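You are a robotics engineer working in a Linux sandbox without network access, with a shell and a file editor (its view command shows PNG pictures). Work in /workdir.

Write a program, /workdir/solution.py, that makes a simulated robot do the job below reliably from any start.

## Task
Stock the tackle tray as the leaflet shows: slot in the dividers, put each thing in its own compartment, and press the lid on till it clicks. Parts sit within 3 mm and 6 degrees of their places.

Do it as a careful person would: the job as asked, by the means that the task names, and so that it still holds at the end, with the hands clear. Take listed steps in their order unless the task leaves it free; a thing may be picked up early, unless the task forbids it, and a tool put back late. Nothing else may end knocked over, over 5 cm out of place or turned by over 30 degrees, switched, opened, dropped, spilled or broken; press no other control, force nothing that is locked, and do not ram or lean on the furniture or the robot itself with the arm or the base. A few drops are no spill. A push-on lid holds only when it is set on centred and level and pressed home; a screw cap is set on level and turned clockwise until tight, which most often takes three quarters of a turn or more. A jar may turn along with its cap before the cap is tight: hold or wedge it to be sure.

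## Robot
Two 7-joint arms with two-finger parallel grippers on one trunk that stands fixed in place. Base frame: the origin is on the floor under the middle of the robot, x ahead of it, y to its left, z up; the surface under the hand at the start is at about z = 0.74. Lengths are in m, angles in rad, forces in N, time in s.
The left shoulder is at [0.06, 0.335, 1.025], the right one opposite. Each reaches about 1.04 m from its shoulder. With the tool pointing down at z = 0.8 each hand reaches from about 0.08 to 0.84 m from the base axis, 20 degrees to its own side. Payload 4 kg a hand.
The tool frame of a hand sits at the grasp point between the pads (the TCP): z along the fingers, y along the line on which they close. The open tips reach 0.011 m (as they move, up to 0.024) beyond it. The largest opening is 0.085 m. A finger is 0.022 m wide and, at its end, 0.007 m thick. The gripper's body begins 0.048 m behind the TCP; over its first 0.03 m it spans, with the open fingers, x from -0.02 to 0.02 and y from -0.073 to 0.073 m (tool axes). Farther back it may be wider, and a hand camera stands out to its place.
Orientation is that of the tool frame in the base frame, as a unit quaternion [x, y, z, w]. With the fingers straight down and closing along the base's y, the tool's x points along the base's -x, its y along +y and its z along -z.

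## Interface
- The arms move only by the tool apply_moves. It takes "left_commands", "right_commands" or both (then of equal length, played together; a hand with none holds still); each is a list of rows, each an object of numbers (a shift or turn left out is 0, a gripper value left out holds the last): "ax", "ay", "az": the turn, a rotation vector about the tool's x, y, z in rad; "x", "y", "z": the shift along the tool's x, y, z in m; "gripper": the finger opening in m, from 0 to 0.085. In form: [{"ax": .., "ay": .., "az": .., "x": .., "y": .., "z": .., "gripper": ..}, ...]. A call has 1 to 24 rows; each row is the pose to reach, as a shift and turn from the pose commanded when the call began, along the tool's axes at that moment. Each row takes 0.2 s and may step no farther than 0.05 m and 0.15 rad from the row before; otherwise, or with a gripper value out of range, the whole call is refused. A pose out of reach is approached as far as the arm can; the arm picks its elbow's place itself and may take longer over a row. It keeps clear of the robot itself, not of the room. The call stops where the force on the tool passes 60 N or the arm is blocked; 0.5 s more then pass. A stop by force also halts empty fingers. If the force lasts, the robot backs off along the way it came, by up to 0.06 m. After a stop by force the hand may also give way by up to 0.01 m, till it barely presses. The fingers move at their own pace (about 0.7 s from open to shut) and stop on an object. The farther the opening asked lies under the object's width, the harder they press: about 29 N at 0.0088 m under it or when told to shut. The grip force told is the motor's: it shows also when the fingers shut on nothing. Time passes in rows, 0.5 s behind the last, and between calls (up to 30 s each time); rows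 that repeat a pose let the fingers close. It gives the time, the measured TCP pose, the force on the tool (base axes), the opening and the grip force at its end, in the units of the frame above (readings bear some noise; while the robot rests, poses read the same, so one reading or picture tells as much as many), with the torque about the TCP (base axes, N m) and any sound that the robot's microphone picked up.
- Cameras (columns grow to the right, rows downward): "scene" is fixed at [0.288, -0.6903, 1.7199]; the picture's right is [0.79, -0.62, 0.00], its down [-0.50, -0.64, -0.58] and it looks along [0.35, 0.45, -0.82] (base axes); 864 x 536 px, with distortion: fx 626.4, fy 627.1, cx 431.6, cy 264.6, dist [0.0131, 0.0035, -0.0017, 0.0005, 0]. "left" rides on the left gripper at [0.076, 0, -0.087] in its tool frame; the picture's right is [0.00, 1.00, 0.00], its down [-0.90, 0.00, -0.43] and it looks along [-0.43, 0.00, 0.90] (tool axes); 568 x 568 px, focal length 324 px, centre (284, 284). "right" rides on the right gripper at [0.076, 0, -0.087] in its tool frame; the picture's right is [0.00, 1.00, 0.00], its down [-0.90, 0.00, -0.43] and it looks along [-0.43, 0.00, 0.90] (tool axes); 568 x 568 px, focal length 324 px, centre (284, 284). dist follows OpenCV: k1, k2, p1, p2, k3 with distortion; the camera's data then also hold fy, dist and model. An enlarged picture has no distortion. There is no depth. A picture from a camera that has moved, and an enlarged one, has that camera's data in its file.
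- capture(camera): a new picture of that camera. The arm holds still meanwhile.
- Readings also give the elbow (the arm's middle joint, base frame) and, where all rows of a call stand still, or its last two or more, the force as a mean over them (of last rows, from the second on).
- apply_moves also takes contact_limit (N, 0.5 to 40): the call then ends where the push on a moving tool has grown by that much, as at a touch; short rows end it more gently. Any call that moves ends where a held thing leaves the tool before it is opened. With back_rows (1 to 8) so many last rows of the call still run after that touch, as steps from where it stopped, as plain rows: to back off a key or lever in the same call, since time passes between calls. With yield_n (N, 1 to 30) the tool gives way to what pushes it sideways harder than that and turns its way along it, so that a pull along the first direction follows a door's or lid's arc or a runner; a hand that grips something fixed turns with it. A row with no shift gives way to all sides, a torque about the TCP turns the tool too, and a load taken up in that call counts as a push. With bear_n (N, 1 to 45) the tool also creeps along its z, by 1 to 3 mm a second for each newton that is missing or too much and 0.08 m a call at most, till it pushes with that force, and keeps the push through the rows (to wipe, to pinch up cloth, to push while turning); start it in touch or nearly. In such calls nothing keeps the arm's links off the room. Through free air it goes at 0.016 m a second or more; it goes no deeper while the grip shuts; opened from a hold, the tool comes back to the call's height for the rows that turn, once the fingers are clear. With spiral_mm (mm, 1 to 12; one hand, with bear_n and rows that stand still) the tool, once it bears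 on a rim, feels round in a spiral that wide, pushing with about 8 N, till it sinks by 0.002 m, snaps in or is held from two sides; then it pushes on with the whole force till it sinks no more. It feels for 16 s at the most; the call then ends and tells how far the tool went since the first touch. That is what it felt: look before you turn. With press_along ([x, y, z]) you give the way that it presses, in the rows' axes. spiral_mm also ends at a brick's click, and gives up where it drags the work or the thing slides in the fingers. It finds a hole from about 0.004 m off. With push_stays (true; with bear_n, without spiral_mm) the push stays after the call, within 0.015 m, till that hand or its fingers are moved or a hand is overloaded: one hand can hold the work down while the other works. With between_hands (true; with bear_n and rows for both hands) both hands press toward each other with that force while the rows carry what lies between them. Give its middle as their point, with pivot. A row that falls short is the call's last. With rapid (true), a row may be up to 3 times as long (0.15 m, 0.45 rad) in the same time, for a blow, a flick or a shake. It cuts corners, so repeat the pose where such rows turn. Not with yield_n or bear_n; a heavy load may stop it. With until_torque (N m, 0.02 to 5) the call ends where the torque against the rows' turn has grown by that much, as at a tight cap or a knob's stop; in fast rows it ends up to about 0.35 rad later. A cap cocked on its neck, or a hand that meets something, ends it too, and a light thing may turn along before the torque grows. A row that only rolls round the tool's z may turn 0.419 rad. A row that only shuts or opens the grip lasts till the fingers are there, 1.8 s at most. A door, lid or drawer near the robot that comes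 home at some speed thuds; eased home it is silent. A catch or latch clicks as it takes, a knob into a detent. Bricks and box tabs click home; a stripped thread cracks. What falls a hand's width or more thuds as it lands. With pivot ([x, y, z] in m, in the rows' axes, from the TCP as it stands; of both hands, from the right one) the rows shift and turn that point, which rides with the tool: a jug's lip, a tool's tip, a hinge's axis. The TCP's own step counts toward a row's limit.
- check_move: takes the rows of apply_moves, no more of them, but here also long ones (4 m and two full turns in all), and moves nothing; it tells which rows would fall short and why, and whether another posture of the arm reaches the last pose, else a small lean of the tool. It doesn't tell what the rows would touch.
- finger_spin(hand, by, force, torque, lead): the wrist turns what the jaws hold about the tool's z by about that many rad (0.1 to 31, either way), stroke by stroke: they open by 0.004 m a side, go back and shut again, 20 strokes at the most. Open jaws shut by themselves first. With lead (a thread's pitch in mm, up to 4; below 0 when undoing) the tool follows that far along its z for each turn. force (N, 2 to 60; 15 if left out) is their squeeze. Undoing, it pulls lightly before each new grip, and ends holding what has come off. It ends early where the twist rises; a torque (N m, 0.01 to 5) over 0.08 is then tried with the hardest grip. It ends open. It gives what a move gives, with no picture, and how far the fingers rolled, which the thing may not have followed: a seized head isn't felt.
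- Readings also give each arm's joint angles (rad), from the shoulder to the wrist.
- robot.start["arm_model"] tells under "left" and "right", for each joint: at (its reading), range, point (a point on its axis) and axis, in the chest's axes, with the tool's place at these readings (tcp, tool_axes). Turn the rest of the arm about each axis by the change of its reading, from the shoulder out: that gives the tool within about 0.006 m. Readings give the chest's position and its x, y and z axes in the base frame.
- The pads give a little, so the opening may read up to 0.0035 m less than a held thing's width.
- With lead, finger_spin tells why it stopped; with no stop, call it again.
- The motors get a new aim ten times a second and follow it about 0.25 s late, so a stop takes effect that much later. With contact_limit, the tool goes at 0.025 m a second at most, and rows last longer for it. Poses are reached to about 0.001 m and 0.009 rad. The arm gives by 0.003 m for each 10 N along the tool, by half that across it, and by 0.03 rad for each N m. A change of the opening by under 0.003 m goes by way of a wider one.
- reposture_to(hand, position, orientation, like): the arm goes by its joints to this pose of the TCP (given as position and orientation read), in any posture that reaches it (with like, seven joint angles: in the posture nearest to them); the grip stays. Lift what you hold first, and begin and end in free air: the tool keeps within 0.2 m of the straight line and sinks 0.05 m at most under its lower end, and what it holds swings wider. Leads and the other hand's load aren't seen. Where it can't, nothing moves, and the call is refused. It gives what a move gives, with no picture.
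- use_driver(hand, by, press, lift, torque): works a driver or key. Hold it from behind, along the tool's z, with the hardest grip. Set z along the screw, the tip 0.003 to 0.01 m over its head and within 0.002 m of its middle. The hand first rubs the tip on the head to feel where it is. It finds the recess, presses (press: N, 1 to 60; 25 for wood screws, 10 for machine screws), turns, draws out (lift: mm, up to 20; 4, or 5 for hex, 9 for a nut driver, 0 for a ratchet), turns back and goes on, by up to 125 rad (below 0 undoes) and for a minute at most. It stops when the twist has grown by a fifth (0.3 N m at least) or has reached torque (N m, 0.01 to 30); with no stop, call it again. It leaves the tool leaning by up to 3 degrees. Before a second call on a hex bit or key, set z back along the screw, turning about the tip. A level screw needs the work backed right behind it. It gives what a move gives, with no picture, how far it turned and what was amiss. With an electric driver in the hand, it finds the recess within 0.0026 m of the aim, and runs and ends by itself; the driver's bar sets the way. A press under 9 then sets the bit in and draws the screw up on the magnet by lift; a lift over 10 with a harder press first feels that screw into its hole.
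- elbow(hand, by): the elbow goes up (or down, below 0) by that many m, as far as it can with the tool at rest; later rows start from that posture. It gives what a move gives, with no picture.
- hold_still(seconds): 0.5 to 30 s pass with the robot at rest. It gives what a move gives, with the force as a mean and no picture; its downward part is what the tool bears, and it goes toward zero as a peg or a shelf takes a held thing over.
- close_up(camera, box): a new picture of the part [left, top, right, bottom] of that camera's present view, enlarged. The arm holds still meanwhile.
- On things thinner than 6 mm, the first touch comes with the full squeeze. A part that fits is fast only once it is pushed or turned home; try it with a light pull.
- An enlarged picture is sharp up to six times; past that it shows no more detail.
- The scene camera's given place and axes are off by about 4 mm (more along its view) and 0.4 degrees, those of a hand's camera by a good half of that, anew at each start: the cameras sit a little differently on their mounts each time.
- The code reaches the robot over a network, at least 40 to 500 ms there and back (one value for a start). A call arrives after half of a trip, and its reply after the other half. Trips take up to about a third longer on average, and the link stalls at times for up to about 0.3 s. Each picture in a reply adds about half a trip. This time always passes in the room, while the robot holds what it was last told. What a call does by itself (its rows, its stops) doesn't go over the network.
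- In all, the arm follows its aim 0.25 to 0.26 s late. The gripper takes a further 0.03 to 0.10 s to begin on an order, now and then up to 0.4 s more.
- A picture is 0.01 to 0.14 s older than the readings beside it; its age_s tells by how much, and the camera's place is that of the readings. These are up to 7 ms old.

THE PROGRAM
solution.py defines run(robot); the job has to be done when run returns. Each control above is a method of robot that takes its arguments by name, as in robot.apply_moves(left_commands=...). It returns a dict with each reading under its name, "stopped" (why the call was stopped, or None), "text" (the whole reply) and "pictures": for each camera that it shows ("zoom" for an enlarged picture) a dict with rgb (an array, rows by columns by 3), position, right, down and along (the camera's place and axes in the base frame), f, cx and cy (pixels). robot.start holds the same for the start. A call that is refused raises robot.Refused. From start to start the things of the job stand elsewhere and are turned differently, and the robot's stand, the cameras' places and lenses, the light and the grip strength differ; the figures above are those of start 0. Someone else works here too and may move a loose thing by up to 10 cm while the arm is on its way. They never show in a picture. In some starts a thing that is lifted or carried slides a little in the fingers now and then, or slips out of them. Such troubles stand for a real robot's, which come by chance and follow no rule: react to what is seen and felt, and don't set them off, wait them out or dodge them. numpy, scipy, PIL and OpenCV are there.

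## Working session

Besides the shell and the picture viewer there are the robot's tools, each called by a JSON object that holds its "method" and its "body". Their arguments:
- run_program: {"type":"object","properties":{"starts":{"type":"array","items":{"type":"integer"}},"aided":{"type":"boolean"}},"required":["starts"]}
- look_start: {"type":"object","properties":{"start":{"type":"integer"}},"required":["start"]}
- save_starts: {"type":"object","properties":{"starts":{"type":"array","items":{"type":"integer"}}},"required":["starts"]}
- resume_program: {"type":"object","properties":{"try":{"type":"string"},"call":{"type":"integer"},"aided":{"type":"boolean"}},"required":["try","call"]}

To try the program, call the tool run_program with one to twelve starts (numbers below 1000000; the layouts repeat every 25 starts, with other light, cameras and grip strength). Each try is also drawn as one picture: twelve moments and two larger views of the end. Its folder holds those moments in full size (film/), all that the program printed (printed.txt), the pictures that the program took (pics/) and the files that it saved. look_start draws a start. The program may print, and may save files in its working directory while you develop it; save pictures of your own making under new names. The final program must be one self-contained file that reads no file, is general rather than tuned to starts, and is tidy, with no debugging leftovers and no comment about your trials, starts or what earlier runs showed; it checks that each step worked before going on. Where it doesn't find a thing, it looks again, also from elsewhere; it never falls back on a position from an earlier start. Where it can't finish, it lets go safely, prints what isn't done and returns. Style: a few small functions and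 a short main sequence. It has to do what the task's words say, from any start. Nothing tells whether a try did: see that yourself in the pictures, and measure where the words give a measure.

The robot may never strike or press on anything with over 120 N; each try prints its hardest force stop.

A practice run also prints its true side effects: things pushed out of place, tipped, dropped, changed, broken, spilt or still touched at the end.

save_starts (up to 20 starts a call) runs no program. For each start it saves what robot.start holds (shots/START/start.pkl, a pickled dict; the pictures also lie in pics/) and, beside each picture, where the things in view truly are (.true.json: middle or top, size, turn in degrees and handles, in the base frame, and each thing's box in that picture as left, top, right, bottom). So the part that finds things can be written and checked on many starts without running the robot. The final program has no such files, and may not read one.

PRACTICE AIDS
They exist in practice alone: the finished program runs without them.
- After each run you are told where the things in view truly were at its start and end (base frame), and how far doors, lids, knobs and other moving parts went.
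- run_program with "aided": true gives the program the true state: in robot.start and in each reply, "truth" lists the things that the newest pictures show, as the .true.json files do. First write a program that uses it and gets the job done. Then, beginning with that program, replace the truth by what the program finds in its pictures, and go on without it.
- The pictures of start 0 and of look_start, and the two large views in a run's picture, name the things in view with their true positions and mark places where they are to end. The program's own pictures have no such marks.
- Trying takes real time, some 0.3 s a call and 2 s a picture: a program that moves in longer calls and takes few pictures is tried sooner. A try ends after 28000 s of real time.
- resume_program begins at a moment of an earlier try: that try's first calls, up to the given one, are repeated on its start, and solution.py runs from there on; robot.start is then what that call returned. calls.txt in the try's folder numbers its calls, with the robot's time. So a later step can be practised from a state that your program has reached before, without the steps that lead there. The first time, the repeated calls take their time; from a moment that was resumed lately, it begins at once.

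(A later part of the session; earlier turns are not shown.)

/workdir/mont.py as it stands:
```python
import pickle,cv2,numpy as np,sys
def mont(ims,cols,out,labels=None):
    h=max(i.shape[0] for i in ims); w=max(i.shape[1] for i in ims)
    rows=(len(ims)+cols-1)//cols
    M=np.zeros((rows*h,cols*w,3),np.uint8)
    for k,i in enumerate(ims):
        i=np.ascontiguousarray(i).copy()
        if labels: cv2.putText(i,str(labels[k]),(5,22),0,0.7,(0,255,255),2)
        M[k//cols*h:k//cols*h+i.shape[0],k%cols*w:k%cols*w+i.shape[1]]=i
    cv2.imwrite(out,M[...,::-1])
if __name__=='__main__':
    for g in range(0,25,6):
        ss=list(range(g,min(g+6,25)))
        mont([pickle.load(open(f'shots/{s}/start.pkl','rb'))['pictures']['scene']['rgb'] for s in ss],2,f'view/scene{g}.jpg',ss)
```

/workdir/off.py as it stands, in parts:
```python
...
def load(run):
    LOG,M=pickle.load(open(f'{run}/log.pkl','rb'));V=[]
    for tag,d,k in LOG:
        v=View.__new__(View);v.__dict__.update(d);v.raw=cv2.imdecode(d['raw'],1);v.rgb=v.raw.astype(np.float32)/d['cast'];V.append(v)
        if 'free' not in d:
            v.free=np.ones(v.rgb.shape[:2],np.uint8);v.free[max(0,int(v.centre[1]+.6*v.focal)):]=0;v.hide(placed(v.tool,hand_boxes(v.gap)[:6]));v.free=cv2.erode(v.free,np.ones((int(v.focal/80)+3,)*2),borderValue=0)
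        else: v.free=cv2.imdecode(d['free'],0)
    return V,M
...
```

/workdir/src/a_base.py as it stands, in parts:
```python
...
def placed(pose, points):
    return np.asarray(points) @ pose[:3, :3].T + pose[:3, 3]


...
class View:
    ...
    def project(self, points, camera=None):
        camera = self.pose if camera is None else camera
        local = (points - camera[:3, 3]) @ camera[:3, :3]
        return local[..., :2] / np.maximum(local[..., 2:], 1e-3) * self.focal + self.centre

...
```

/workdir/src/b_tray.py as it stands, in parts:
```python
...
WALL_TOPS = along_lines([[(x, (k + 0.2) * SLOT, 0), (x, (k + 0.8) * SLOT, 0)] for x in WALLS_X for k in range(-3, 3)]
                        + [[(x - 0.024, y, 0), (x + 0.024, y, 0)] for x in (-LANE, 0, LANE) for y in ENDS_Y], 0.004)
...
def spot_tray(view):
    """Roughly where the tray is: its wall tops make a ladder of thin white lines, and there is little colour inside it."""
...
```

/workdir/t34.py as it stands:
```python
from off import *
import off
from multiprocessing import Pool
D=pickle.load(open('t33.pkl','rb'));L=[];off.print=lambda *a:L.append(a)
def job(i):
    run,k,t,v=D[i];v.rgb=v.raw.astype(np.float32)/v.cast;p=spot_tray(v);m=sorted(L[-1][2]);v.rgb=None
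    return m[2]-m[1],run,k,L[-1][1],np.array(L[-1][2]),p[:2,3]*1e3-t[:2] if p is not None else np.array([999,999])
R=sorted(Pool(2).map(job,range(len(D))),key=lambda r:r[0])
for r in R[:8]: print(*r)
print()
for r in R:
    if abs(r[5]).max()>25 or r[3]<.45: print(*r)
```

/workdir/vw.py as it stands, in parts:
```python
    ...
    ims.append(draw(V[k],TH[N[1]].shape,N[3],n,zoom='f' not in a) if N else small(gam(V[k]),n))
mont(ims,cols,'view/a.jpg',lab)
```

```bash
cd /workdir && cat src/d_shape.py src/e_find.py
```

```text
# ---------------------------------------------------------------- what things look like

# A paint's direction in the plane of log(red/green) and log(blue/green), its spread (degrees) and least strength.
HUES = {"red": (-5, 14, 0.45), "pink": (34, 23, 0.3), "blue": (100, 62, 0.38), "yellow": (-84, 18, 0.45), "teal": (155, 20, 0.3),
        "green": (-138, 24, 0.48), "orange": (-38, 17, 0.75), "peach": (-30, 22, 0.35),
        "mat": (-148, 40, 0.12), "wood": (-42, 25, 0.25)}


def soft(value):
    return np.clip(0.5 + value, 0, 1).astype(np.float32)


def morph(image, operation, size):
    size = int(size) // 2 * 2 + 1
    return cv2.morphologyEx(image, operation, cv2.getStructuringElement(cv2.MORPH_ELLIPSE, (size, size)))


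def paint_map(rgb, paint, scale):
    """How much each pixel looks like the paint, from 0 to 1; scale is in pixels per mm."""
    logs = np.log(cv2.GaussianBlur(rgb, (0, 0), max(0.6, 0.25 * scale)) + 6)
    light, chroma = logs.max(2), logs[..., 0] - logs[..., 1] + 1j * (logs[..., 2] - logs[..., 1])
    if paint in HUES:
        hue, spread, least = HUES[paint]
        chroma = chroma * np.exp(-1j * np.radians(hue))
        likeness = soft(3 * (chroma.real / least - 1)) * soft((spread - abs(np.angle(chroma, deg=True))) / 6)
        return morph(likeness, cv2.MORPH_CLOSE, 3 * scale)
    if paint == "spot":
        return soft(morph(light, cv2.MORPH_BLACKHAT, 5 * scale) - 0.6)
    if paint == "edges":
        return soft(5 * morph(light, cv2.MORPH_GRADIENT, 5 * scale) - 1)
    if paint == "brass":
        golden = np.maximum(-chroma.imag - 0.9 * abs(chroma.real), 0)
        return morph(soft(7 * morph(golden, cv2.MORPH_TOPHAT, 3 * scale) - 1), cv2.MORPH_DILATE, 3 * scale)
    grey = soft((0.16 - abs(chroma - 0.02 - 0.02j)) / 0.12)
    light = light - np.median(light)
    if paint == "grey":
        return 0.6 * grey
    if paint == "lead":
        return 0.6 * grey + 0.4 * soft(-2.5 * light - 0.6)
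    return np.maximum(grey * soft(2 * light + 1), soft(3 * (logs.min(2) - np.median(logs.max(2))) - 0.5))


def lathe(profile, sides=24):
    """Corners of a body turned about z, from its profile of (z, radius) in mm."""
    angles = np.arange(sides) * 2 * np.pi / sides
    return 1e-3 * np.array([(r * np.cos(a), r * np.sin(a), z) for z, r in profile for a in angles])


def ball(radius):
    return lathe([(radius * np.cos(a), radius * np.sin(a)) for a in np.linspace(0.15, np.pi - 0.15, 11)])


def skin(corners, count):
    """Samples of a convex body's surface: rows of point and normal, the normal as long as the sample's area."""
    middle, half = (corners.max(0) + corners.min(0)) / 2, np.ptp(corners, axis=0) / 2
    z, angle = np.linspace(1, -1, 2 * count + 1)[1::2], 2.39996 * np.arange(count)
    rays = half * np.c_[np.sqrt(1 - z * z) * np.cos(angle), np.sqrt(1 - z * z) * np.sin(angle), z]
    planes = ConvexHull(corners - middle).equations
    nearness = rays @ planes[:, :3].T / -planes[:, 3]
    normals, reach = planes[nearness.argmax(1), :3], 1 / nearness.max(1, keepdims=True)
    areas = 4 * np.pi / count * half.prod() * reach ** 2 / (rays * normals).sum(1, keepdims=True)
    return np.c_[middle + rays * reach, normals * areas]


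@dataclass
class Shape:
    """A thing in its own frame, as it is to lie in the tray: z up, and x along it toward its head."""
    hull: np.ndarray
    patches: list                 # (paint, surface samples, weight); paint None is the thing's own colour
    grip: np.ndarray              # where the fingers take it
    depth: float                  # how far their tips go past that point
    width: float                  # across the fingers
    opening: float                # at which the fingers let it go without wedging in its lane
    steady: bool                  # whether it rights itself from a slight tilt
    round: bool = True


def lure(profile, thickness, spot, eye, bill, grip, depth, opening):
    """A lure on its flank, with a white belly and bill toward y, and a dark spot and an eye on either side."""
    def pair(middle, radii):
        dome = skin(ball(1) * radii, 40)[:20] + 1e-3 * np.r_[middle, 0, 0, 0]
        return np.r_[dome, dome * [1, 1, -1, 1, 1, -1]]

    radius = max(ring[1] for ring in profile)
    hull = lathe(profile, 16)[:, ::-1] * [1, 1, thickness / 2 / radius]
    body = skin(hull, 600)
    belly = unit(body[:, 4:])[:, 0]
    plate = 1e-3 * np.array([(x, y + side, z * up) for x, y, z in bill for side in (-0.7, 0.7) for up in (-1, 1)])
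    patches = [(None, body[belly < 0.7], 1), ("white", body[belly > 0.8], 1),
               ("white", skin(plate, 60), 2), ("edges", skin(ball(1.5) + plate[2:].mean(0), 20), 25),
               ("spot", np.r_[pair(*spot), pair(eye, (1.2, 1.2, 0.4))], 12), ("brass", pair(eye, (2.6, 2.6, 0.8)), 3)]
    return Shape(hull, patches, grip * X, depth, 2e-3 * radius, opening, steady=thickness < 1.5 * radius, round=False)


def bobber():
    body, button = skin(ball(14.5), 500), skin(ball(3.3) + 0.0145 * Z, 120)
    patches = [(None, body[:250], 1), ("white", body[250:], 0.5), ("white", button[:45], 4)]
    return Shape(ball(14.5), patches, grip=0 * Z, depth=0.0063, width=0.029, opening=0.030, steady=False)


def sinker():
    hull = lathe([(-10, 8.5), (-8.7, 9.9), (-7, 10.4), (0, 9.2), (7, 7.2), (13.5, 3.3)])
    patches = [(None, skin(hull, 400), 1), ("brass", skin(ball(2) + 0.016 * Z, 40), 8)]
    return Shape(hull, patches, grip=-0.002 * Z, depth=0.007, width=0.0205, opening=0.025, steady=True)


def pot():
    cap, body = lathe([(4.2, 16.45), (10, 16.45), (10.8, 15.8)]), lathe([(-11, 15.3), (4.2, 15.8)])
    top, rest = skin(cap, 600), skin(body, 400)
    patches = [(None, top[unit(top[:, 3:])[:, 2] > -0.5], 1), ("white", rest[unit(rest[:, 3:])[:, 2] < 0.5], 0.5)]
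    return Shape(np.r_[cap, body], patches, grip=0.008 * Z, depth=0.005, width=0.033, opening=0.04, steady=True)


def plate():
    """A divider that lies on its face."""
    hull = DIVIDER[:, [0, 2, 1]]
    return Shape(hull, [(None, skin(hull, 1200), 0.75)], grip=0 * Z, depth=0.001, width=0.0573, opening=0.0655, steady=True, round=False)


MINNOW = lure([(-52, 1.6), (-38, 4.8), (-28, 6.5), (-18, 7.8), (-8, 8.8), (6, 9.5), (22, 9), (32, 7.9), (42, 5.6), (49, 1.8)],
              thickness=16.4, spot=[(14.3, -1.9, 7.9), (2.3, 1.2, 0.1)], eye=(40.3, -2.1, 6.2),
              bill=[(46.3, 3.5, 3.3), (55.3, 8, 5.2)], grip=0.004, depth=0.007, opening=0.023)
CRANKBAIT = lure([(-31.6, 2), (-18, 7.5), (-8, 10.8), (0, 12.5), (6, 13), (12, 12.3), (17, 10.5), (22, 7.3), (25.5, 2.5)],
                 thickness=18, spot=[(5.7, -2.7, 8.6), (1.4, 1.8, 0.1)], eye=(20.6, -2.4, 7.2),
                 bill=[(23.7, 4.7, 4), (33.2, 9.3, 7)], grip=0.0135, depth=0.0057, opening=0.028)
BOBBER, SINKER, POT, PLATE = bobber(), sinker(), pot(), plate()


class Evidence:
    """What one view says for and against poses of a shape near a point."""

    def __init__(self, view, shape, colour, point):
        self.shape, self.inverse, self.focal = shape, np.linalg.inv(view.pose), np.float32(view.focal)
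        scale = 1e-3 * view.focal / np.linalg.norm(point - view.pose[:3, 3])
        length = int(1e3 * np.ptp(shape.hull, axis=0).max() * scale)
        side = length + int(70 * scale)
        corner = np.round(view.project(point) - side / 2)
        window = np.indices((side, side)).T + corner
        rgb, free = sample(view.rgb, window), sample(view.free, window).astype(np.float32)
        self.centre, self.patches = (view.centre - corner).astype(np.float32), []
        for paint, samples, weight in shape.patches:
            likeness = paint_map(rgb, paint or colour, scale)
            likeness = (likeness - np.maximum(0.4, cv2.blur(likeness, (2 * length,) * 2))) * free
            self.patches.append((cv2.GaussianBlur(weight * likeness, (0, 0), 0.4 * scale), samples.astype(np.float32)))
        logs = cv2.GaussianBlur(np.log(rgb + 10), (0, 0), max(0.7, 0.4 * scale))
        slope = np.stack(np.gradient(logs, axis=(1, 0)), -1) * scale
        slope = np.take_along_axis(slope, (slope ** 2).sum(3, keepdims=True).argmax(2, keepdims=True), 2)[:, :, 0]
        self.slope = (slope / (np.linalg.norm(slope, axis=2, keepdims=True) + 0.15) * free[..., None]).astype(np.float32)

    def pixels(self, local, points):
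        points = points.astype(np.float32) @ local[:, :3, :3].transpose(0, 2, 1) + local[:, None, :3, 3]
        return points[..., :2] * (self.focal / points[..., 2:]) + self.centre

    def agreement(self, poses):
        """For each pose, how well the paints and the outline agree with the view; each is about 1 at best."""
        local = (self.inverse @ poses).astype(np.float32)
        eye = -unit((local[:, None, :3, 3] @ local[:, :3, :3])[:, 0])
        paint = sum((sample(likeness, self.pixels(local, samples[:, :3])) * np.maximum(eye @ samples[:, 3:].T, 0)).sum(1)
                    for likeness, samples in self.patches)
        hull = self.pixels(local, self.shape.hull)
        rim = np.take_along_axis(hull, (COMPASS @ hull.transpose(0, 2, 1)).argmax(2)[..., None], 1)
        sides = np.roll(rim, -1, 1) - rim
        edge = sum(abs((sample(self.slope, rim + k * sides)[..., ::-1] * sides) @ np.float32([1, -1])).sum(1) for k in (0.17, 0.5, 0.83))
        return paint / (0.45 * np.ptp(self.shape.hull, axis=0)[:2].prod()), edge / (2.2 * np.linalg.norm(sides, axis=2).sum(1))


COMPASS = np.float32([(np.cos(a), np.sin(a)) for a in np.arange(32) * np.pi / 16])
CHANCE = np.random.default_rng(0)


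def jiggled(poses, spread, count):
    """So many random variations of each pose, most of them small."""
    steps = CHANCE.normal(size=(len(poses) * count, 6)) * CHANCE.random((len(poses) * count, 6)) ** 2 * spread
    return np.repeat(poses, count, 0) @ frame(steps[:, :3], turn(steps[:, 3:]))


def search(views, shape, colour, poses, spread, prior, rounds=30):
    """Climb from the poses to the one that agrees best with the views; gives it and its agreement with each."""
    evidence = [Evidence(view, shape, colour, poses[:, :3, 3].mean(0)) for view in views]

    def merit(poses):
        return np.mean([sum(one.agreement(poses)) for one in evidence], axis=0) / 2 - prior(poses)

    values = merit(poses)
    for part in np.linspace(0, 1, rounds):
        keep = np.argsort(-values)[:int(40 * 0.06 ** part)]
        poses, values, count = poses[keep], values[keep], 240 // len(keep)
        tried = jiggled(poses, np.multiply(spread, 0.15 ** part), count)
        merits = merit(tried)
        best = merits.reshape(-1, count).argmax(1) + count * np.arange(len(keep))
        better = merits[best] > values
        poses[better], values[better] = tried[best[better]], merits[best[better]]
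    pose = poses[values.argmax()]
    return pose, np.array([one.agreement(pose[None]) for one in evidence])[..., 0]


def foot(shape, poses):
    """The height of a shape's lowest point."""
    return poses[..., 2, 3] + (poses[..., 2, :3] @ shape.hull.T).min(-1)


def strewn(shape, points, ground):
    """Poses of a shape that lies at each of the points, any way up, on ground between two heights."""
    yaws, rolls = CHANCE.uniform(-np.pi, np.pi, (2, len(points), 1))
    rolls[::3] = 0
    poses = frame(points, turn(yaws * Z) @ turn(rolls * X))
    poses[:, 2, 3] += CHANCE.uniform(*ground, len(points)) - foot(shape, poses)
    return poses


def search_lying(views, shape, colour, point, ground=(TABLE, FLOOR), rounds=30):
    """The pose of a thing that lies near the point, and its agreement with the views."""
    poses = strewn(shape, CHANCE.normal(point, 0.005, (1200, 3)), ground)
    steadiness = 0.05 if shape.steady and np.ptp(ground) < 0.002 else 0.01

    def prior(poses):
        height, tilt = foot(shape, poses), np.arccos(np.clip(poses[:, 2, 2], -1, 1))
        afloat = abs(height - np.clip(height, ground[0] - 0.001, ground[1] + 0.001))
        return np.minimum(30 * afloat, 0.25) + steadiness * np.minimum(tilt / 0.12, 1)

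    pose, agreement = search(views, shape, colour, poses, [0.005] * 3 + [0.6, 0.3, 0.3], prior, rounds)
    if shape.round or len(views) < 2:
        return pose, agreement
    # A lure has much the same outline when it is rolled over or turned end for end.
    turns = Rotation.from_euler("ZX", list(itertools.product((0, np.pi), np.arange(24) * np.pi / 12))).as_matrix()
    poses = np.r_[pose[None], jiggled(pose @ frame(axes=turns), [0.005, 0.001, 0.001, 0.2, 0.02, 0.02], 15)]
    return search(views, shape, colour, poses, [0.002] * 3 + [0.3, 0.05, 0.05], prior, 15)


def search_compartment(views, shape, colour, middle, half):
    """The same for a thing that lies anywhere in a compartment, partly hidden by its walls."""
    def shown(poses):
        points = surface @ poses[:, :3, :3].transpose(0, 2, 1) + poses[:, None, :3, 3]
        return np.mean([view.shows(points) for view in views], axis=(0, 2))

    def prior(poses):
        local = np.linalg.inv(middle) @ poses
        beyond = abs(local[:, :2, :3] @ surface.T + local[:, :2, 3:]).max(2) - half[:2]
        height = foot(shape, poses)
        beyond = np.maximum(np.c_[beyond, abs(height - FLOOR)] - 0.001, 0).sum(1)
        return 50 * beyond + 8 * (poses[:, 2, 3] - height) + 0.3 * shown(poses)

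    surface, views = skin(shape.hull, 40)[:, :3], [view.through(placed(middle, box(-half, half) * (0.85, 0.96, 1))) for view in views]
    poses = strewn(shape, placed(middle, CHANCE.uniform(-1, 1, (16000, 3)) * (half - 0.01)), (FLOOR, FLOOR))
    poses = poses[np.argsort(poses[:, 0, 2])]
    fits = [search(views, shape, colour.replace("lead", "grey"), alike, [0.004] * 3 + [0.3] * 3, prior, 15) for alike in np.split(poses, 8)]
    pose, agreement = max(fits, key=lambda fit: fit[1].mean(0) @ (0.25, 0.75) - prior(fit[0][None])[0])
    return pose, agreement / max(shown(pose[None])[0], 0.7)


# ---------------------------------------------------------------- finding the tackle

# Spots to look at, from the tray's middle.
BESIDE_TRAY = [(-0.3, -0.02), (-0.2, 0.1), (-0.35, 0.26), (-0.2, 0.34), (0.02, 0.32), (0.08, 0.16)]
ELSEWHERE = [(0.14, 0.42), (-0.1, 0.5), (0, -0.06), (-0.18, -0.14)]


@dataclass(eq=False)
class Thing:
    name: str
    shape: Shape
    colour: str
    lane: int
    span: tuple                   # the slots between which its compartment lies
    pose: np.ndarray = None       # where it was last seen or put
    error: np.ndarray = None      # how far it was then shifted and turned from its place
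    botched: tuple = ()           # the tool's poses in the last tries to take it that came to nothing
    searches: int = 0
    moves: int = 0
    corrections: int = 0
    doubted: bool = False         # whether the last look before gripping it missed it
    waits: bool = False           # whether it is left until its neighbours are out of the way
    done: bool = False

    @property
    def compartment(self):
        """The corners of its compartment, in the tray's frame."""
        ends = np.clip(SLOT * np.array(self.span) + (0.001, -0.001), WALL - TRAY_HALF[1], TRAY_HALF[1] - WALL)
        return box(((WALL - LANE) / 2, ends[0], FLOOR - RIM), ((LANE - WALL) / 2, ends[1], FLOOR - RIM)) + self.lane * LANE * X

    @property
    def place(self):
        """Its pose in the tray's frame: in the middle of its compartment, head to the left."""
        return frame(self.compartment.mean(0) - self.shape.hull[:, 2].min() * Z, turn(np.pi / 2 * Z))

    @property
    def grip(self):
        """The point at which the fingers take it; a pot is taken by whichever end is up."""
        return placed(self.pose, self.shape.grip * (self.pose[2, 2] if self.shape is POT else 1))

    @property
    def axis(self):
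        return self.pose[:3, 2 if self.shape.round else 0]

    @property
    def oblong(self):
        """Whether it lies along its axis, so that the fingers have to straddle that."""
        return not self.shape.round or self.shape is not BOBBER and abs(self.axis[2]) < 0.5

    def houses(self, tray, pose, margin=0.0):
        return (abs(between(tray, pose)[:2] - self.place[:2, 3]) < np.ptp(self.compartment, axis=0)[:2] / 2 + margin).all()

    def covers(self, point):
        if self.pose is None:
            return False
        rim = cv2.convexHull(np.float32(placed(self.pose, self.shape.hull)[:, :2]))
        return cv2.pointPolygonTest(rim, point[:2].tolist(), True) > -0.006

    def measure(self, tray):
        shift, angle = between(tray @ self.place, self.pose).reshape(2, 3)
        self.error = np.linalg.norm([shift * [1, 1, 0], swing(Z, self.pose[:3, 2]) if self.shape.round else angle], axis=1)


def leaflet():
    return [Thing("blue minnow", MINNOW, "blue", 1, (0, 3)), Thing("pink minnow", MINNOW, "pink", 1, (-3, 0)),
            Thing("red crankbait", CRANKBAIT, "red", 0, (1, 3)), Thing("yellow crankbait", CRANKBAIT, "yellow", 0, (-1, 1)),
            Thing("green crankbait", CRANKBAIT, "green", 0, (-3, -1)),
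            Thing("first bobber", BOBBER, "red", -1, (2, 3)), Thing("second bobber", BOBBER, "red", -1, (1, 2)),
            Thing("first sinker", SINKER, "lead", -1, (0, 1)), Thing("second sinker", SINKER, "lead", -1, (-1, 0)),
            Thing("split shot pot", POT, "lead", -1, (-2, -1)), Thing("swivel pot", POT, "blue", -1, (-3, -2))]


def bare_map(view, paint):
    """Where a view shows the bare mat, or the bare wood."""
    return paint_map(view.rgb, paint, 0) * (1 - np.max([paint_map(view.rgb, other, 1) for other in ("green", "yellow", "red")], axis=0))


def sightings(view, grid, where, shape, colour):
    """Likely poses of one kind of thing in a wide view, each with its agreement and how it stands out from the bench."""
    points, size, spots = grid.points(MAT + 0.008), 0.3 * shape.width / grid.cell, []
    for paint, most in ((colour, 6), ("white", 2))[:1 + (shape is POT or shape is BOBBER)]:      # these are white underneath
        likeness = sample(paint_map(view.rgb, paint, 1), view.project(points))
        response = (cv2.GaussianBlur(likeness, (0, 0), size) - cv2.GaussianBlur(likeness, (0, 0), 2.5 * size)) * view.shows(points)
        peaks = np.argwhere(where & (response > 0.12) & (response == ndimage.maximum_filter(response, int(0.03 / grid.cell))))
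        spots += sorted(map(tuple, peaks), key=lambda peak: -response[peak])[:most]
    bare = np.maximum(bare_map(view, "mat"), bare_map(view, "wood"))
    for pose, agreement in (search_lying([view], shape, colour, points[spot], rounds=12) for spot in spots):
        rim, inward = outline(view, pose, shape.hull)
        outside, inside = (sample(bare, view.project(placed(pose, rim)) + step * inward).mean() for step in (-5, 4))
        yield pose, agreement.mean(), outside - inside


class Tackle:
    """The things to be stocked, and a map of the bench round them."""

    def __init__(self, bench):
        self.bench, self.things, self.mistaken = bench, leaflet(), []
        self.origin = bench.tray[:3, 3] * [1, 1, 0]
        self.grid = Grid(self.origin + 0.1 * Y, np.array([0.36, 0.56]))
        self.mat, self.wood = np.zeros((2, *self.grid.shape), np.uint8)     # where they were seen bare
        self.ground = self.clutter = None

    def chart(self):
        """Look the bench over, if that has not been done yet."""
        if self.ground is None:
            self.survey(BESIDE_TRAY, tray_too=False)

    def survey(self, spots, least=0.4, tray_too=True):
        """Look at spots of the bench for the things whose whereabouts are unknown."""
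        views = []
        for x, y in spots:
            arm, point = self.bench.left if y > 0.02 else self.bench.right, self.origin + (x, y, MAT)
            self.bench.make_way(arm, point)
            arm.face(point, 0.32, slant=-0.2)
            views.append(arm.snap())
        self.map_ground(views)
        extent = morph(self.mat, cv2.MORPH_DILATE, 100) | morph(self.wood, cv2.MORPH_DILATE, 50)
        tray = self.grid.fill(np.zeros_like(extent), placed(self.bench.tray, 1.15 * TRAY_RIM), 1)
        self.assign(views, [extent > tray] + [tray > 0] * tray_too, least)
        self.clutter[morph(self.heights(self.things), cv2.MORPH_DILATE, 25) > 0] = 0

    def seek(self, thing):
        """Look for a thing round where it was last, then all over the bench."""
        last, thing.pose = thing.pose, None
        thing.searches += 1
        if last is not None:
            self.mistaken.append((thing.shape, last))
            self.survey([last[:2, 3] - self.origin[:2]], least=0.55)
        if thing.pose is None:
            for other in self.things:     # it may have pushed them aside
                if other.pose is not None and not self.bench.in_tray(other.pose):
                    other.pose = None
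            self.survey(CHANCE.normal(BESIDE_TRAY + ELSEWHERE, 0.02))

    def map_ground(self, views):
        """Chart the table, the mat, the rack and the leaflet; whatever else hides wood or mat is clutter."""
        grid = self.grid
        for view, (paint, bare, z) in itertools.product(views, (("mat", self.mat, MAT), ("wood", self.wood, TABLE))):
            seen = (sample(bare_map(view, paint), view.project(grid.points(z))) > 0.5) & view.shows(grid.points(z))
            bare |= morph(seen.astype(np.uint8), cv2.MORPH_OPEN, 15)
        points, pieces = grid.points(TABLE), ndimage.label(self.mat)[0]
        self.ground = grid.fill(np.float32(points[..., 2]), points[pieces == np.bincount(pieces[pieces > 0]).argmax()], MAT)
        self.clutter = morph(1 - np.where(self.ground > (TABLE + MAT) / 2, self.mat, self.wood), cv2.MORPH_OPEN, 7)
        self.ground = morph(self.ground, cv2.MORPH_DILATE, 5)
        for pose in self.bench.rack:
            grid.fill(self.ground, placed(pose, HOLDER), MAT + 0.012)
        large = points[morph(self.clutter, cv2.MORPH_OPEN, 70) > 0] - self.origin
        behind = large[(large[:, 0] > 0.125) & (large[:, 0] < 0.26) & (abs(large[:, 1] - 0.22) < 0.12)]
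        foot_x = behind[:, 0].min(initial=0.26)
        left_y = behind[behind[:, 0] < foot_x + 0.05, 1].max(initial=0.1) + 0.005
        for step in range(8):     # the leaflet leans back
            grid.fill(self.ground, self.origin + box((foot_x + 0.012 * step, -0.3, 0), (0.36, left_y, 0)), RIM + 0.033 * step)
        print('  leaflet',foot_x,left_y,[v.n for v in views])

    def heights(self, things):
        heights = np.zeros(self.grid.shape, np.float32)
        for corners in (placed(thing.pose, thing.shape.hull) for thing in things if thing.pose is not None):
            self.grid.fill(heights, corners, corners[:, 2].max())
        return heights

    def assign(self, views, regions, least):
        """Give each lost thing the best sighting that no other thing accounts for."""
        leads = [(self.merit(thing, *sighting), sighting[0], thing)
                 for thing, view, region in itertools.product(self.things, views, regions) if thing.pose is None
                 for sighting in sightings(view, self.grid, region, thing.shape, thing.colour)]
        for merit, pose, thing in sorted(leads, key=lambda lead: -lead[0]):
            if merit > least and thing.pose is None and not any(other.covers(pose[:3, 3]) for other in self.things):
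                thing.pose = pose
                print('  sighted',thing.name,round(merit,2),show(pose))

    def merit(self, thing, pose, agreement, contrast):
        """How much a sighting counts. A large thing goes before a small one that fits a part of it."""
        refuted = sum(shape is thing.shape and apart(pose, old)[0] < 0.02 for shape, old in self.mistaken)
        contrast = 0.3 if self.bench.in_tray(pose) else contrast
        return agreement + 0.4 * (contrast - 0.5) + 4 * (thing.shape.width - 0.025) - 0.08 * refuted

    def ground_under(self, thing):
        """The lowest and the highest ground on which the thing may be lying."""
        if self.bench.in_tray(thing.pose):
            return FLOOR, FLOOR
        points = np.r_[thing.shape.hull, skin(thing.shape.hull, 50)[:, :3]]
        heights = self.grid.read(self.ground, placed(thing.pose, points + 0.006 * unit(points)))
        return min(heights.min(), MAT), min(heights.max(), MAT + 0.012)

    def close_views(self, pose, size, slant):
        """Two enlarged views of a place from opposite sides; in the tray, they look along the lanes."""
        point, views = pose[:3, 3], []
        arm = self.bench.arm_for(point)
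        twists = np.array([1.57, -1.57]) - bearing(point - arm.shoulder) if self.bench.in_tray(pose) else np.array([1.9, -1.9])
        for twist in sorted(twists, key=lambda twist: -twist * arm.roll(arm.aim)):
            arm.face(point, 0.19, twist, slant)
            views.append(arm.snap(point, size))
        return views

    def inspect(self, thing):
        """Measure a thing's pose in two close views; tells whether it is there."""
        point, inside = thing.pose[:3, 3], self.bench.in_tray(thing.pose)
        views = self.close_views(thing.pose, np.ptp(thing.shape.hull, axis=0).max() + 0.08, -0.27 if inside else -0.35)
        pose, agreement = search_lying(views, thing.shape, thing.colour, point, self.ground_under(thing))
        if agreement.mean() < 0.75 and thing.colour != "lead":       # it may have come to rest on top of something
            perched = search_lying(views, thing.shape, thing.colour, point, (MAT, RIM))
            if perched[1].mean() > agreement.mean() + 0.1:
                pose, agreement = perched
        print('  inspect',views[0].side,[v.n for v in views],show(pose),'tilt',round(tilt(pose)),'moved',(pose-thing.pose)[:3,3]*1e3,agreement.ravel());note('inspect',thing.name,views,pose)
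        if agreement.mean() < 0.52 or agreement[:, 1].mean() < 0.66:
            return False
        thing.pose = pose
        if inside:
            self.bench.tray = self.bench.refit_tray(*views)
        return True

    def rummage(self, thing):
        """Look down into the compartments round a thing's last place; tells whether it lies in one."""
        bench, others = self.bench, [other for other in self.things if other is not thing]
        hosts = [host for host in self.things if host.houses(bench.tray, thing.pose, margin=0.03)]
        for host in sorted(hosts, key=lambda host: apart(bench.tray @ host.place, thing.pose)[0]):
            half = np.ptp(host.compartment, axis=0) / 2
            views = self.close_views(bench.tray @ host.place, 2 * half[1] + 0.07, -0.15)
            bench.tray = bench.refit_tray(*views)
            middle = bench.tray @ frame(host.compartment.mean(0) * [1, 1, 0])
            pose, agreement = search_compartment(views, thing.shape, thing.colour, middle, half)
            print('  rummage',host.name,[v.n for v in views],show(pose),'tilt',round(tilt(pose)),agreement.ravel());note('inspect',thing.name,views,pose)
            if (agreement.mean(0) > (0.15, 0.62)).all() and not any(other.covers(pose[:3, 3]) for other in others):
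                thing.pose = pose
                return True
        return False

    def host_of(self, thing):
        """The thing in whose compartment it lies, if any. Two things that are alike may trade compartments."""
        host = next((other for other in self.things if other.houses(self.bench.tray, thing.pose)), None)
        if host and host.shape is thing.shape and host.colour == thing.colour and not host.done:
            thing.span, host.span = host.span, thing.span
            return thing
        return host
```

```bash
cd /workdir && cat src/f_move.py
```

```text
# ---------------------------------------------------------------- moving the tackle

LANE_GAP = 0.028                  # the widest opening at which the fingers go freely into a lane
ALLEY = TRAY_HALF + 0.028         # how far from the tray's middle things are carried round it


class Relief:
    """Heights of all that a hand has to clear when it moves one thing."""

    def __init__(self, tackle, thing):
        tray, self.grid = tackle.bench.tray, tackle.grid
        ground = self.grid.fill(tackle.ground.copy(), placed(tray, TRAY_RIM), RIM)
        for other in {thing, *tackle.things}:
            if other is thing or other.houses(tray, thing.pose):
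                self.grid.fill(ground, placed(tray, other.compartment), FLOOR)
        for ribs in placed(tray, RIBS):
            self.grid.fill(ground, ribs, RIM)
        self.solid = np.maximum(ground, tackle.heights(set(tackle.things) - {thing}))
        self.roomy = morph(np.maximum(self.solid, tackle.clutter * np.float32(MAT + 0.012)), cv2.MORPH_DILATE, 11)

    def overlap(self, poses, gap):
        """How far the hand would have to rise to clear what is solid, and to have room to spare."""
        boxes = np.array(hand_boxes(gap))
        parts = [(boxes[:, None] + boxes[:, :, None]) / 2, np.linspace(boxes[2:4, ::2], boxes[2:4, 1::2], 7),
                 np.linspace(boxes[:2, 1::4], boxes[:2, 3::4], 5), np.linspace(boxes[2:4, 1::4], boxes[2:4, 3::4], 9)]
        points = np.unique(np.concatenate([part.reshape(-1, 3) for part in parts]).round(4), axis=0)
        points = points @ poses[:, :3, :3].transpose(0, 2, 1) + poses[:, None, :3, 3]
        return [np.maximum((self.grid.read(heights, points) - points[..., 2]).max(1) + 0.0012, 0) for heights in (self.solid, self.roomy)]

    def sweep(self, poses, gap, width):
        """The same for fingers that shut from the gap to that width."""
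        return np.max([self.overlap(poses, step) for step in np.linspace(gap, width, 2 + int((gap - width) / 0.015))], axis=0)

    def distances(self):
        """From either shoulder to each cell."""
        return np.array([np.linalg.norm((self.grid.points(0) - shoulder)[..., :2], axis=2) for shoulder in SHOULDER.values()])

    def way_out(self, thing):
        """The short, unobstructed way along the ground that gives a thing the most room, within reach."""
        corners = placed(thing.pose, thing.shape.hull)
        free = self.roomy < corners[:, 2].min() + 0.006
        room = self.grid.cell * (np.minimum(ndimage.distance_transform_edt(free), 30) - 5 * ndimage.distance_transform_edt(~free))
        merit = room - 2 * np.maximum(self.distances().min(0) - 0.8, 0)
        return max(np.pad(0.025 * COMPASS, ((0, 0), (0, 1))),
                   key=lambda way: sum(self.grid.read(merit, corners + part * way).sum() for part in (0.3, 0.6, 1)))

    def free_spot(self):
        """A point of the mat with room round it, in reach of both arms."""
        points = self.grid.points(MAT)
        room = ndimage.distance_transform_edt(abs(self.roomy - MAT) < 0.001) * self.grid.cell
        stretch = self.distances().max(0)
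        merit = np.minimum(room, 0.07) - 0.02 * stretch - 2 * np.maximum(stretch - 0.68, 0)
        return points[np.unravel_index(merit.argmax(), merit.shape)]


@dataclass
class Move:
    cost: float
    arm: Arm
    gap: float
    pick: np.ndarray
    put: np.ndarray


def attitudes(heading):
    """Tool axes for headings all round, with every lean across and along the fingers."""
    angles = itertools.product(heading + np.arange(24) * np.pi / 12, np.linspace(-0.45, 0.45, 19), np.linspace(-1, 1, 21))
    return Rotation.from_euler("ZXY", list(angles)).as_matrix() @ attitude(0)


def awkwardness(arm, poses):
    return 2 * poses[:, 2, 0] ** 2 + 5 * poses[:, 2, 1] ** 2 + 20 * np.maximum(arm.stretch(poses) - 0.7, 0)


def grasps(arm, relief, shape, point, axes, gap):
    """The tool poses that can straddle a shape's grip point, raised clear of what lies around, and their costs."""
    poses = pinch(point + shape.depth * axes[:, :, 2], axes, shape.width)
    poses = poses[arm.serves(poses)]
    lift, roomy = relief.sweep(poses, gap, shape.width)
    poses[:, 2, 3] += lift
    loss = (lift[:, None] * abs(poses[:, 2, :3]) / [0.01, 0.003, shape.depth]).max(1)      # of the pads' hold on the point
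    costs = 5 * loss ** 2 + np.minimum(roomy - lift, 0.015) / 0.006 + awkwardness(arm, poses) + 0.02 * arm.roll(poses) ** 2
    return poses[loss < 0.9], costs[loss < 0.9]


def picks(bench, arm, relief, thing):
    """The ways for an arm to take a thing: tool poses, costs and openings, cheapest first."""
    shape, point, axis, inside, found = thing.shape, thing.grip, thing.axis, bench.in_tray(thing.pose), []
    gaps = shape.width + np.array([0.004, 0.008, 0.014] + [0.026, 0.044] * (not shape.round))
    if inside:
        aside = between(bench.tray, frame(point))[0]
        point = point + np.clip(LANE * round(aside / LANE) - aside, -0.002, 0.002) * bench.tray[:3, 0]
        gaps[0] = min(gaps[0], LANE_GAP)
        if shape is POT and thing.oblong:       # there is room only to pinch it above its middle
            shape, point = replace(shape, width=LANE_GAP), point + 0.011 * Z
    axes = attitudes(bearing(axis if abs(axis[2]) < 0.998 else bench.tray[:, 0]))
    body = (placed(thing.pose, skin(shape.hull, 150)[:, :3]) - point) @ axes
    breadth = 2 * (abs(body[..., 1]) * (abs(body[..., 0]) < 0.012)).max(1)       # of what comes between the fingers
    for gap in gaps:
        square = (abs(axes[:, :, 1] @ axis) < 0.07) | (inside and shape is BOBBER if shape.round else breadth < gap - 0.005)
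        poses, costs = grasps(arm, relief, shape, point, axes[square], gap)
        costs += 0.008 / max(gap - shape.width, 0.004) + 35 * (gap - shape.width) + 12 * abs(poses[:, :3, 1] @ axis)
        costs += sum(2 * ((poses * old)[:, :3, :3].sum((1, 2)) > 2.5) for old in thing.botched)
        found.append((poses, costs, np.full(len(costs), gap)))
    poses, costs, gaps = map(np.concatenate, zip(*found))
    best = np.argsort(costs)[:1500]
    return poses[best], costs[best], gaps[best]


def moves_into_tray(arm, relief, thing, place, poses, costs, gaps):
    """The best ways to lay the thing straight into its place, the fingers closing across the lane."""
    holds = np.linalg.inv(thing.pose) @ poses
    for side in (1, -1):
        spin = wrap(side * np.pi / 2 - bearing(holds[:, :, 1]))
        puts = place @ frame(axes=turn(spin[:, None] * Z)) @ holds
        fits = arm.serves(puts) & (relief.overlap(puts, min(thing.shape.width, 0.024))[0] < 0.003)
        total = costs + 10 * awkwardness(arm, puts) + 0.5 * (puts[:, 1, 0] * arm.shoulder[1] < 0)
        total = np.where(fits & (thing.shape.round | (abs(spin) < 0.07)), total, np.inf)
        best = total.argmin()
        yield Move(total[best], arm, gaps[best], poses[best], puts[best])


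def moves_onto_mat(arm, relief, thing, spot, poses, costs, gaps):
    """The best way to lay the thing on the free spot, as near to right way up as one move can bring it."""
    shape = thing.shape
    point = spot + (shape.grip[2] - shape.hull[:, 2].min()) * Z
    puts, put_costs = grasps(arm, relief, shape, point, attitudes(0), shape.width + 0.006)
    length = np.ptp(shape.hull[:, 0])
    beds = point + np.linspace(-0.6, 0.6, 7)[:, None, None] * length * unit(np.cross(Z, puts[:, :3, 1]))
    put_costs += 4 * (abs(relief.grid.read(relief.roomy, beds) - MAT) > 0.001).sum(0)
    held = np.linalg.inv(poses) @ thing.pose
    ahead, aside, up = (held[:, :3, k] @ puts[:, 2, :3].T for k in range(3))
    if shape.round:
        amiss = 15 * np.arctan2(np.hypot(ahead, aside), up)
    else:
        pitch = np.arctan2(abs(ahead), np.hypot(aside, up))
        amiss = 15 * np.arctan2(abs(aside), up) + 17 * pitch + 1 - held[:, :3, 0] @ puts[:, 1, :3].T
    total = costs[:, None] + put_costs + amiss + 2 * thing.moves + 3
    if total.size:
        pick, put = np.unravel_index(total.argmin(), total.shape)
        rise = max(MAT - foot(shape, puts[put] @ held[pick]), -0.003)
        yield Move(total.min(), arm, gaps[pick], poses[pick], shifted(puts[put], rise * Z))


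def moves_for(bench, relief, thing, spot=None):
    for arm in (bench.left, bench.right):
        ways = picks(bench, arm, relief, thing)
        if len(ways[0]):
            yield from moves_into_tray(arm, relief, thing, bench.tray @ thing.place, *ways)
            if spot is not None:
                yield from moves_onto_mat(arm, relief, thing, spot, *ways)


def plan(tackle, thing):
    """The cheapest move that brings the thing into its place or nearer to that, if there is any."""
    bench, relief = tackle.bench, Relief(tackle, thing)
    spot = relief.free_spot()
    handy = replace(thing, pose=frame(spot - thing.shape.hull[:, 2].min() * Z, thing.place[:3, :3]))
    onward = min([30] + [move.cost for move in moves_for(bench, relief, handy)])       # saved by going straight in
    moves = [replace(move, cost=move.cost - onward * bench.in_tray(move.put)) for move in moves_for(bench, relief, thing, spot)]
    print('  plan',[(m.arm.side[0],round(float(m.cost),1)) for m in moves],'spot',spot,round(onward,1))
    return min((move for move in moves if move.cost < np.inf), key=lambda move: move.cost, default=None)


def track(views, thing, expected, leeway):
    """The thing's pose near the expected one, and how well it agrees with the views."""
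    def prior(poses):
        steps = np.linalg.inv(expected) @ poses
        steps = np.c_[steps[:, :3, 3], Rotation.from_matrix(steps[:, :3, :3]).as_rotvec()] / leeway
        return 0.03 * np.log1p(steps ** 2).sum(1)

    poses = np.r_[expected[None], jiggled(expected[None], 2 * np.array(leeway), 300)]
    pose, agreement = search(views, thing.shape, thing.colour, poses, leeway, prior, 20)
    print('  track',[v.n for v in views],between(expected,pose)*[1e3,1e3,1e3,57.3,57.3,57.3],agreement.ravel());note('track',thing.name,views,pose)
    return pose, agreement.mean()


def pick_up(bench, thing, move, width):
    """Take the thing, after a last look from just above it; gives its pose in the tool's frame."""
    arm, inside = move.arm, bench.in_tray(thing.pose)
    bench.make_way(arm, thing.pose[:3, 3])
    hover, near = (move.pick @ frame(-short * Z) for short in (0.045 if inside else 0.03, 0.008))
    arm.travel(hover, gap=move.gap)
    arm.home_in(hover)
    if not inside:
        pose, agreement = track([arm.snap()], thing, thing.pose, [0.002] * 3 + [0.03] * 3)
        if (agreement < 0.35 or apart(pose, thing.pose)[0] > 0.004) and not thing.doubted:
            thing.doubted = True
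            raise Trouble(f"the {thing.name} has moved")
    elif arm.feel(near):
        arm.home_in(near)
    thing.doubted = False
    arm.take(move.pick, width, flat=thing.shape is PLATE and width > 0.01)
    print('  took',round(arm.gap*1e3,1),between(move.pick,arm.pose)*1e3,arm.force)
    return centred(np.linalg.inv(arm.pose) @ thing.pose)


def centred(held):
    """The pads draw what they hold to the middle between them."""
    return shifted(held, -held[1, 3] * Y)


def aim_at_place(bench, thing, move, held):
    """Measure how the thing sits in the fingers; gives the tool pose that lays it in its place."""
    arm = move.arm
    views = bench.two_views(arm, (arm.pose @ held)[:3, 3], 0.15)
    pose, _ = track(views, thing, arm.pose @ held, [0.003] * 3 + [0.06] * 3)
    held, place = centred(np.linalg.inv(arm.pose) @ pose), bench.tray @ thing.place
    laid = move.put @ held
    amiss = swing(laid[:3, 2], Z) if thing.shape.round else turn_of(place @ np.linalg.inv(laid))
    put = move.put @ frame(axes=turn(np.clip(amiss @ move.put[:3, :3], [-0.02, -0.2, -0.1], [0.02, 0.2, 0.1])))
    put = shifted(put, (place - put @ held)[:3, 3])
    if thing.shape is POT:        # the fingers cannot follow it down, so it drops the last bit
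        put[2, 3] = RIM + tip_length(arm.gap) - 0.004
    return put


def bring_round(bench, arm, thing, goal):
    """Carry a thing round the tray and in by its own lane, not over the other compartments."""
    start, (x, y) = arm.aim, between(bench.tray, arm.aim)[:2]
    if thing.lane < 0:
        corners = [(-ALLEY[0], ALLEY[1])] * int(x > -ALLEY[0] and y > TRAY_HALF[1]) + [(-ALLEY[0], thing.place[1, 3])]
    else:
        corners = [(-ALLEY[0], ALLEY[1])] * int(x < 0 and y < TRAY_HALF[1]) + [(thing.place[0, 3], ALLEY[1])]
    if bench.in_tray(start) or x > -TRAY_HALF[0] and y < TRAY_HALF[1]:
        return arm.travel(goal)
    points = np.r_[start[None, :3, 3], placed(bench.tray, np.pad(corners, ((0, 0), (0, 1)))), goal[None, :3, 3]] * [1, 1, 0]
    run = np.r_[0, np.cumsum(np.linalg.norm(np.diff(points, axis=0), axis=1))]
    angles = arm.angles(start) + np.outer(np.minimum(run / run[-2], 1), arm.angles(goal) - arm.angles(start))
    route = [frame(point + (TRAVEL - 0.015) * Z, attitude(angle[0], angle[1:])) for point, angle in zip(points, angles)]
    arm.move(*map(arm.eased, route), goal)


def lay_in_tray(bench, thing, move, held):
    arm = move.arm
    bring_round(bench, arm, thing, shifted(move.put, 0.052 * Z))
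    for _ in range(3):
        put = aim_at_place(bench, thing, move, held)
        arm.move(shifted(put, 0.045 * Z), pace=0.005)
        arm.home_in(shifted(put, 0.045 * Z), 0.0005)
        if arm.lower(put, -0.004) < 0.006:
            arm.home_in(shifted(put, 0.004 * Z))
            arm.lower(put, 0.002)
        print('  laid',(arm.pose-put)[:3,3]*1e3,arm.force,round(arm.gap*1e3,1),extra(arm))
        if (arm.pose - put)[2, 3] < 0.006:
            thing.pose = bench.tray @ thing.place
            return arm.release(thing.shape.opening)
        arm.move(shifted(arm.aim, (put[2, 3] + 0.052 - arm.aim[2, 3]) * Z), pace=0.008)
    raise Trouble(f"the {thing.name} does not go down into its compartment")


def lay_on_mat(bench, thing, move, held):
    arm = move.arm
    bench.make_way(arm, move.put[:3, 3])
    arm.travel(shifted(move.put, 0.02 * Z))
    if arm.lower(move.put, 0.008) > 0.01:
        raise Trouble("something lies in the way on the mat")
    print('  staged',(arm.pose-move.put)[:3,3]*1e3,arm.force,round(arm.gap*1e3,1))
    thing.pose = arm.pose @ held
    arm.release(arm.gap + 0.009)


def carry(bench, thing, move, width):
    thing.botched += (move.pick,)
    held = pick_up(bench, thing, move, width)
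    try:
        (lay_in_tray if bench.in_tray(move.put) else lay_on_mat)(bench, thing, move, held)
    except Slip:
        thing.pose = move.arm.pose @ held
        thing.pose[2, 3] = MAT + 0.01
        raise
    thing.botched = ()


def press_and_draw(arm, pose, gap, strokes):
    """Set the finger tips on a thing's back, at that pose of the tool, and lead it through (shift, turn) from there."""
    arm.travel(shifted(pose, 0.025 * Z), gap=gap)
    arm.home_in(shifted(pose, 0.025 * Z))
    arm.feel(shifted(pose, -0.012 * Z), limit=2, pace=0.002)
    touch = arm.pose
    print('  drag',arm.side,gap,att(pose),len(strokes),strokes[-1][0]*1e3,round(np.degrees(strokes[-1][1]),1),(arm.pose-pose)[:3,3]*1e3,arm.force)
    if (touch - pose)[2, 3] < 0.006:
        for way, angle in strokes:
            arm.slide(shifted(spun(touch, angle), way))
    arm.move(arm.eased(shifted(arm.aim, 0.04 * Z)), pace=0.008, rest=0)


def way_to(thing, point, place):
    """How far a point of the thing has to go, and the thing to turn, for it to lie along the lane at that place."""
    cramped = thing.shape.round and np.linalg.norm((place - thing.pose)[:2, 3]) > 0.004
    angle = wrap(2 * (bearing(place[:, 0]) - bearing(thing.axis))) / 2 if thing.oblong and not cramped else 0
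    return (place[:3, 3] + turn(angle * Z) @ (point - thing.pose[:3, 3]) - point) * [1, 1, 0], angle


def drag(tackle, thing, host):
    """Draw a thing into the host's place, or with no host into the open, between the finger tips if there is room."""
    shape, arm, relief, ways = thing.shape, tackle.bench.arm_for(thing.grip), Relief(tackle, thing), []
    top = np.r_[thing.grip[:2], placed(thing.pose, shape.hull)[:, 2].max()]
    way, angle = way_to(thing, top, tackle.bench.tray @ host.place) if host else (relief.way_out(thing), 0)
    axis = thing.axis if thing.oblong else 0.15 * np.cross(Z, unit(way))
    axes = attitudes(bearing(axis if thing.oblong else tackle.bench.tray[:, 0]))
    breadth = 0.004 if shape is PLATE and abs(thing.pose[2, 2]) < 0.99 else np.ptp(shape.hull[:, 1])
    for gap, offset in itertools.product(breadth * np.array([0.7, 0.5, 0.37, 0]), (0, 0.003, 0.006)):
        ahead = axes[:, :, 0] * [1, 1, 0] * (axes[:, :, 0] @ unit(way))[:, None] if gap else unit(way)
        poses = pinch(top + offset * ahead - low_corner(axes), axes, gap)
        poses = poses[arm.serves(poses) & arm.serves(spun(poses, angle)) & (abs(poses[:, 2, 1]) < 0.25)]
        poses = poses[abs(poses[:, 2, 0]) < (0.05 if gap and offset else 1)]
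        costs = np.dot((1000, 60 if host else 200), relief.overlap(poses, gap)) + 10 * awkwardness(arm, poses)
        costs += 3 * abs(poses[:, :3, 1] @ axis) + 0.02 * arm.roll(poses) ** 2
        ways += zip(costs + 60 * offset - 100 * gap + (gap == 0), poses, itertools.repeat(gap))
    if not ways:
        raise Trouble(f"the {thing.name} is out of reach")
    press_and_draw(arm, *min(ways, key=lambda way: way[0])[1:], [(way, angle)])


def shunt(bench, lure, host):
    """Work a lure away from a lane's wall in strokes to and fro; drawn straight sideways, it would roll."""
    arm, target, gap = bench.arm_for(lure.grip), bench.tray @ host.place, 0.012
    crest = placed(lure.pose, 0.006 * X) + lure.shape.hull[:, 2].max() * Z
    way, angle = way_to(lure, crest, target)
    along, aside = target[:3, :2].T * (way @ target[:3, :2])[:, None]
    strokes = [(along + k / 6 * aside + 0.008 * (-1) ** k * target[:3, 0], k / 6 * angle) for k in range(1, 7)]
    axes = arm.eased(frame(crest + 0.04 * Z, attitude(bearing(bench.tray[:, 0]) - angle)))[:3, :3]
    press_and_draw(arm, pinch(crest + 0.25 * aside, axes, gap), gap, strokes + [(way, angle)])


def advance(tackle, thing, patience):
    """Look at a thing and make one move with it, unless it is in its place or a move costs more than the patience."""
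    bench = tackle.bench
    if thing.pose is None or not (tackle.inspect(thing) or tackle.rummage(thing)):
        tackle.seek(thing)
        thing.waits = thing.pose is None
        return
    host = tackle.host_of(thing)
    thing.measure(bench.tray)
    if host is thing: print('  error',round(thing.error[0]*1e3,1),round(np.degrees(thing.error[1]),1),between(bench.tray@thing.place,thing.pose)*[1e3,1e3,1e3,57.3,57.3,57.3])
    if host is thing and ((thing.error < 0.85 * TOLERANCE).all() or thing.corrections > 7):
        thing.done = True
        return
    thing.corrections += host is thing
    move = plan(tackle, thing)
    thing.waits = not bench.in_tray(thing.pose) and (move.cost if move else np.inf) > patience
    if thing.waits:
        return
    thing.moves += 1
    lies_flat = host is thing and thing.pose[2, 2] > np.cos(0.85 * TOLERANCE[1]) and thing.error[1] < np.pi / 2
    if move and (thing.shape is SINKER or not lies_flat):
        print('  move',move.arm.side,round(move.cost,1),round(move.gap,3),'pick',att(move.pick),'put',att(move.put))
        carry(bench, thing, move, thing.shape.width)
    elif host and not thing.shape.round and abs(between(bench.tray @ host.place, frame(thing.grip))[1]) > 0.008:
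        shunt(bench, thing, host)
    else:
        drag(tackle, thing, host)


def stow(tackle, thing, patience):
    """Work on one thing until it is in its place or had better wait for more room."""
    thing.waits = False
    for spent in range(10):
        if thing.done or thing.waits or thing.searches > 6:
            return
        print(thing.name,patience,spent,'t',round(max(tackle.bench.left.reply['t'],tackle.bench.right.reply['t'])),clock())
        tackle.bench.attempt(advance, tackle, thing, patience - 2 * spent, tries=1)


def stock(tackle):
    """Bring the things into their places, the easy ones first. After any mishap, look them all over again."""
    bench = tackle.bench
    if not bench.attempt(tackle.chart):
        return
    for _ in range(3):
        mishaps = bench.mishaps
        for thing in tackle.things:
            thing.done = False
        for patience, thing in itertools.product((12, 27, np.inf), reversed(tackle.things)):
            stow(tackle, thing, patience)
        if bench.mishaps == mishaps:
            return
```

```bash
cd /workdir && time python t34.py
```

```text
0.03 016_start51 121 0.19 [-0.1  -0.19 -0.13] [999 999]
0.22000000000000003 047_start252 0 0.62 [0.56 0.1  0.34] [-1.4  1.1]
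0.24 019_start52 226 0.68 [0.49 0.08 0.25] [-1.23 -6.26]
0.25 035_start190 0 0.59 [ 0.49 -0.02  0.24] [-1.1  0.2]
0.26 021_start79 107 0.67 [0.53 0.08 0.27] [-4.91  0.64]
0.26 036_start204 190 0.69 [ 0.44 -0.01  0.18] [-8.53 -2.48]
0.26 046_start227 161 0.66 [0.48 0.12 0.22] [-8.59  1.71]
0.26 047_start265 156 0.61 [0.49 0.06 0.23] [-65.44   1.11]

0.03 016_start51 121 0.19 [-0.1  -0.19 -0.13] [999 999]
0.26 047_start265 156 0.61 [0.49 0.06 0.23] [-65.44   1.11]
0.30000000000000004 047_start265 0 0.62 [0.36 0.66 0.24] [-60.33   0.2 ]
0.31 021_start77 199 0.68 [0.5  0.05 0.19] [-38.81   1.45]
0.36 043_start211 21 0.63 [0.61 0.15 0.25] [ 6.99 27.96]
0.38 036_start211 115 0.64 [0.59 0.09 0.21] [ 11.25 -98.69]
0.38000000000000006 035_start188 91 0.66 [0.56 0.1  0.18] [-13.87 -53.21]
real	0m30.474s
user	0m56.388s
sys	0m1.620s
```

```bash
cd /workdir && cat vw.py; cat > t35.py <<'E'
from off import *
import off
D=pickle.load(open('t33.pkl','rb'));off.print=lambda *a:None
ims=[]
for run,k,t,v in D:
    if (run,k) in [('016_start51',121),('036_start211',115),('035_start188',91),('043_start211',21),('021_start77',199),('047_start265',0)]:
        v.rgb=v.raw.astype(np.float32)/v.cast;p=spot_tray(v);im=v.raw[...,::-1].copy()
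        if p is not None:
            for q in v.project(placed(p,WALL_TOPS[0])): cv2.circle(im,tuple(int(a) for a in q),1,(0,0,255),-1)
        cv2.putText(im,f'{run} {k}',(5,20),0,.6,(0,255,255),2);ims.append(cv2.resize(im,(500,500)))
cv2.imwrite('view/a.jpg',np.vstack([np.hstack(ims[:3]),np.hstack(ims[3:6])]))
E
python t35.py
```

```text
# usage: vw.py size cols run k k k [run k k]   (k with 'f' suffix = full frame)
from off import *
n,cols=int(sys.argv[1]),int(sys.argv[2]);ims=[];lab=[]
for a in sys.argv[3:]:
    if '_' in a: V=Lazy(a);continue
    k=int(a.rstrip('f'));N=V.note(k);lab.append(a)
    ims.append(draw(V[k],TH[N[1]].shape,N[3],n,zoom='f' not in a) if N else small(gam(V[k]),n))
mont(ims,cols,'view/a.jpg',lab)
```

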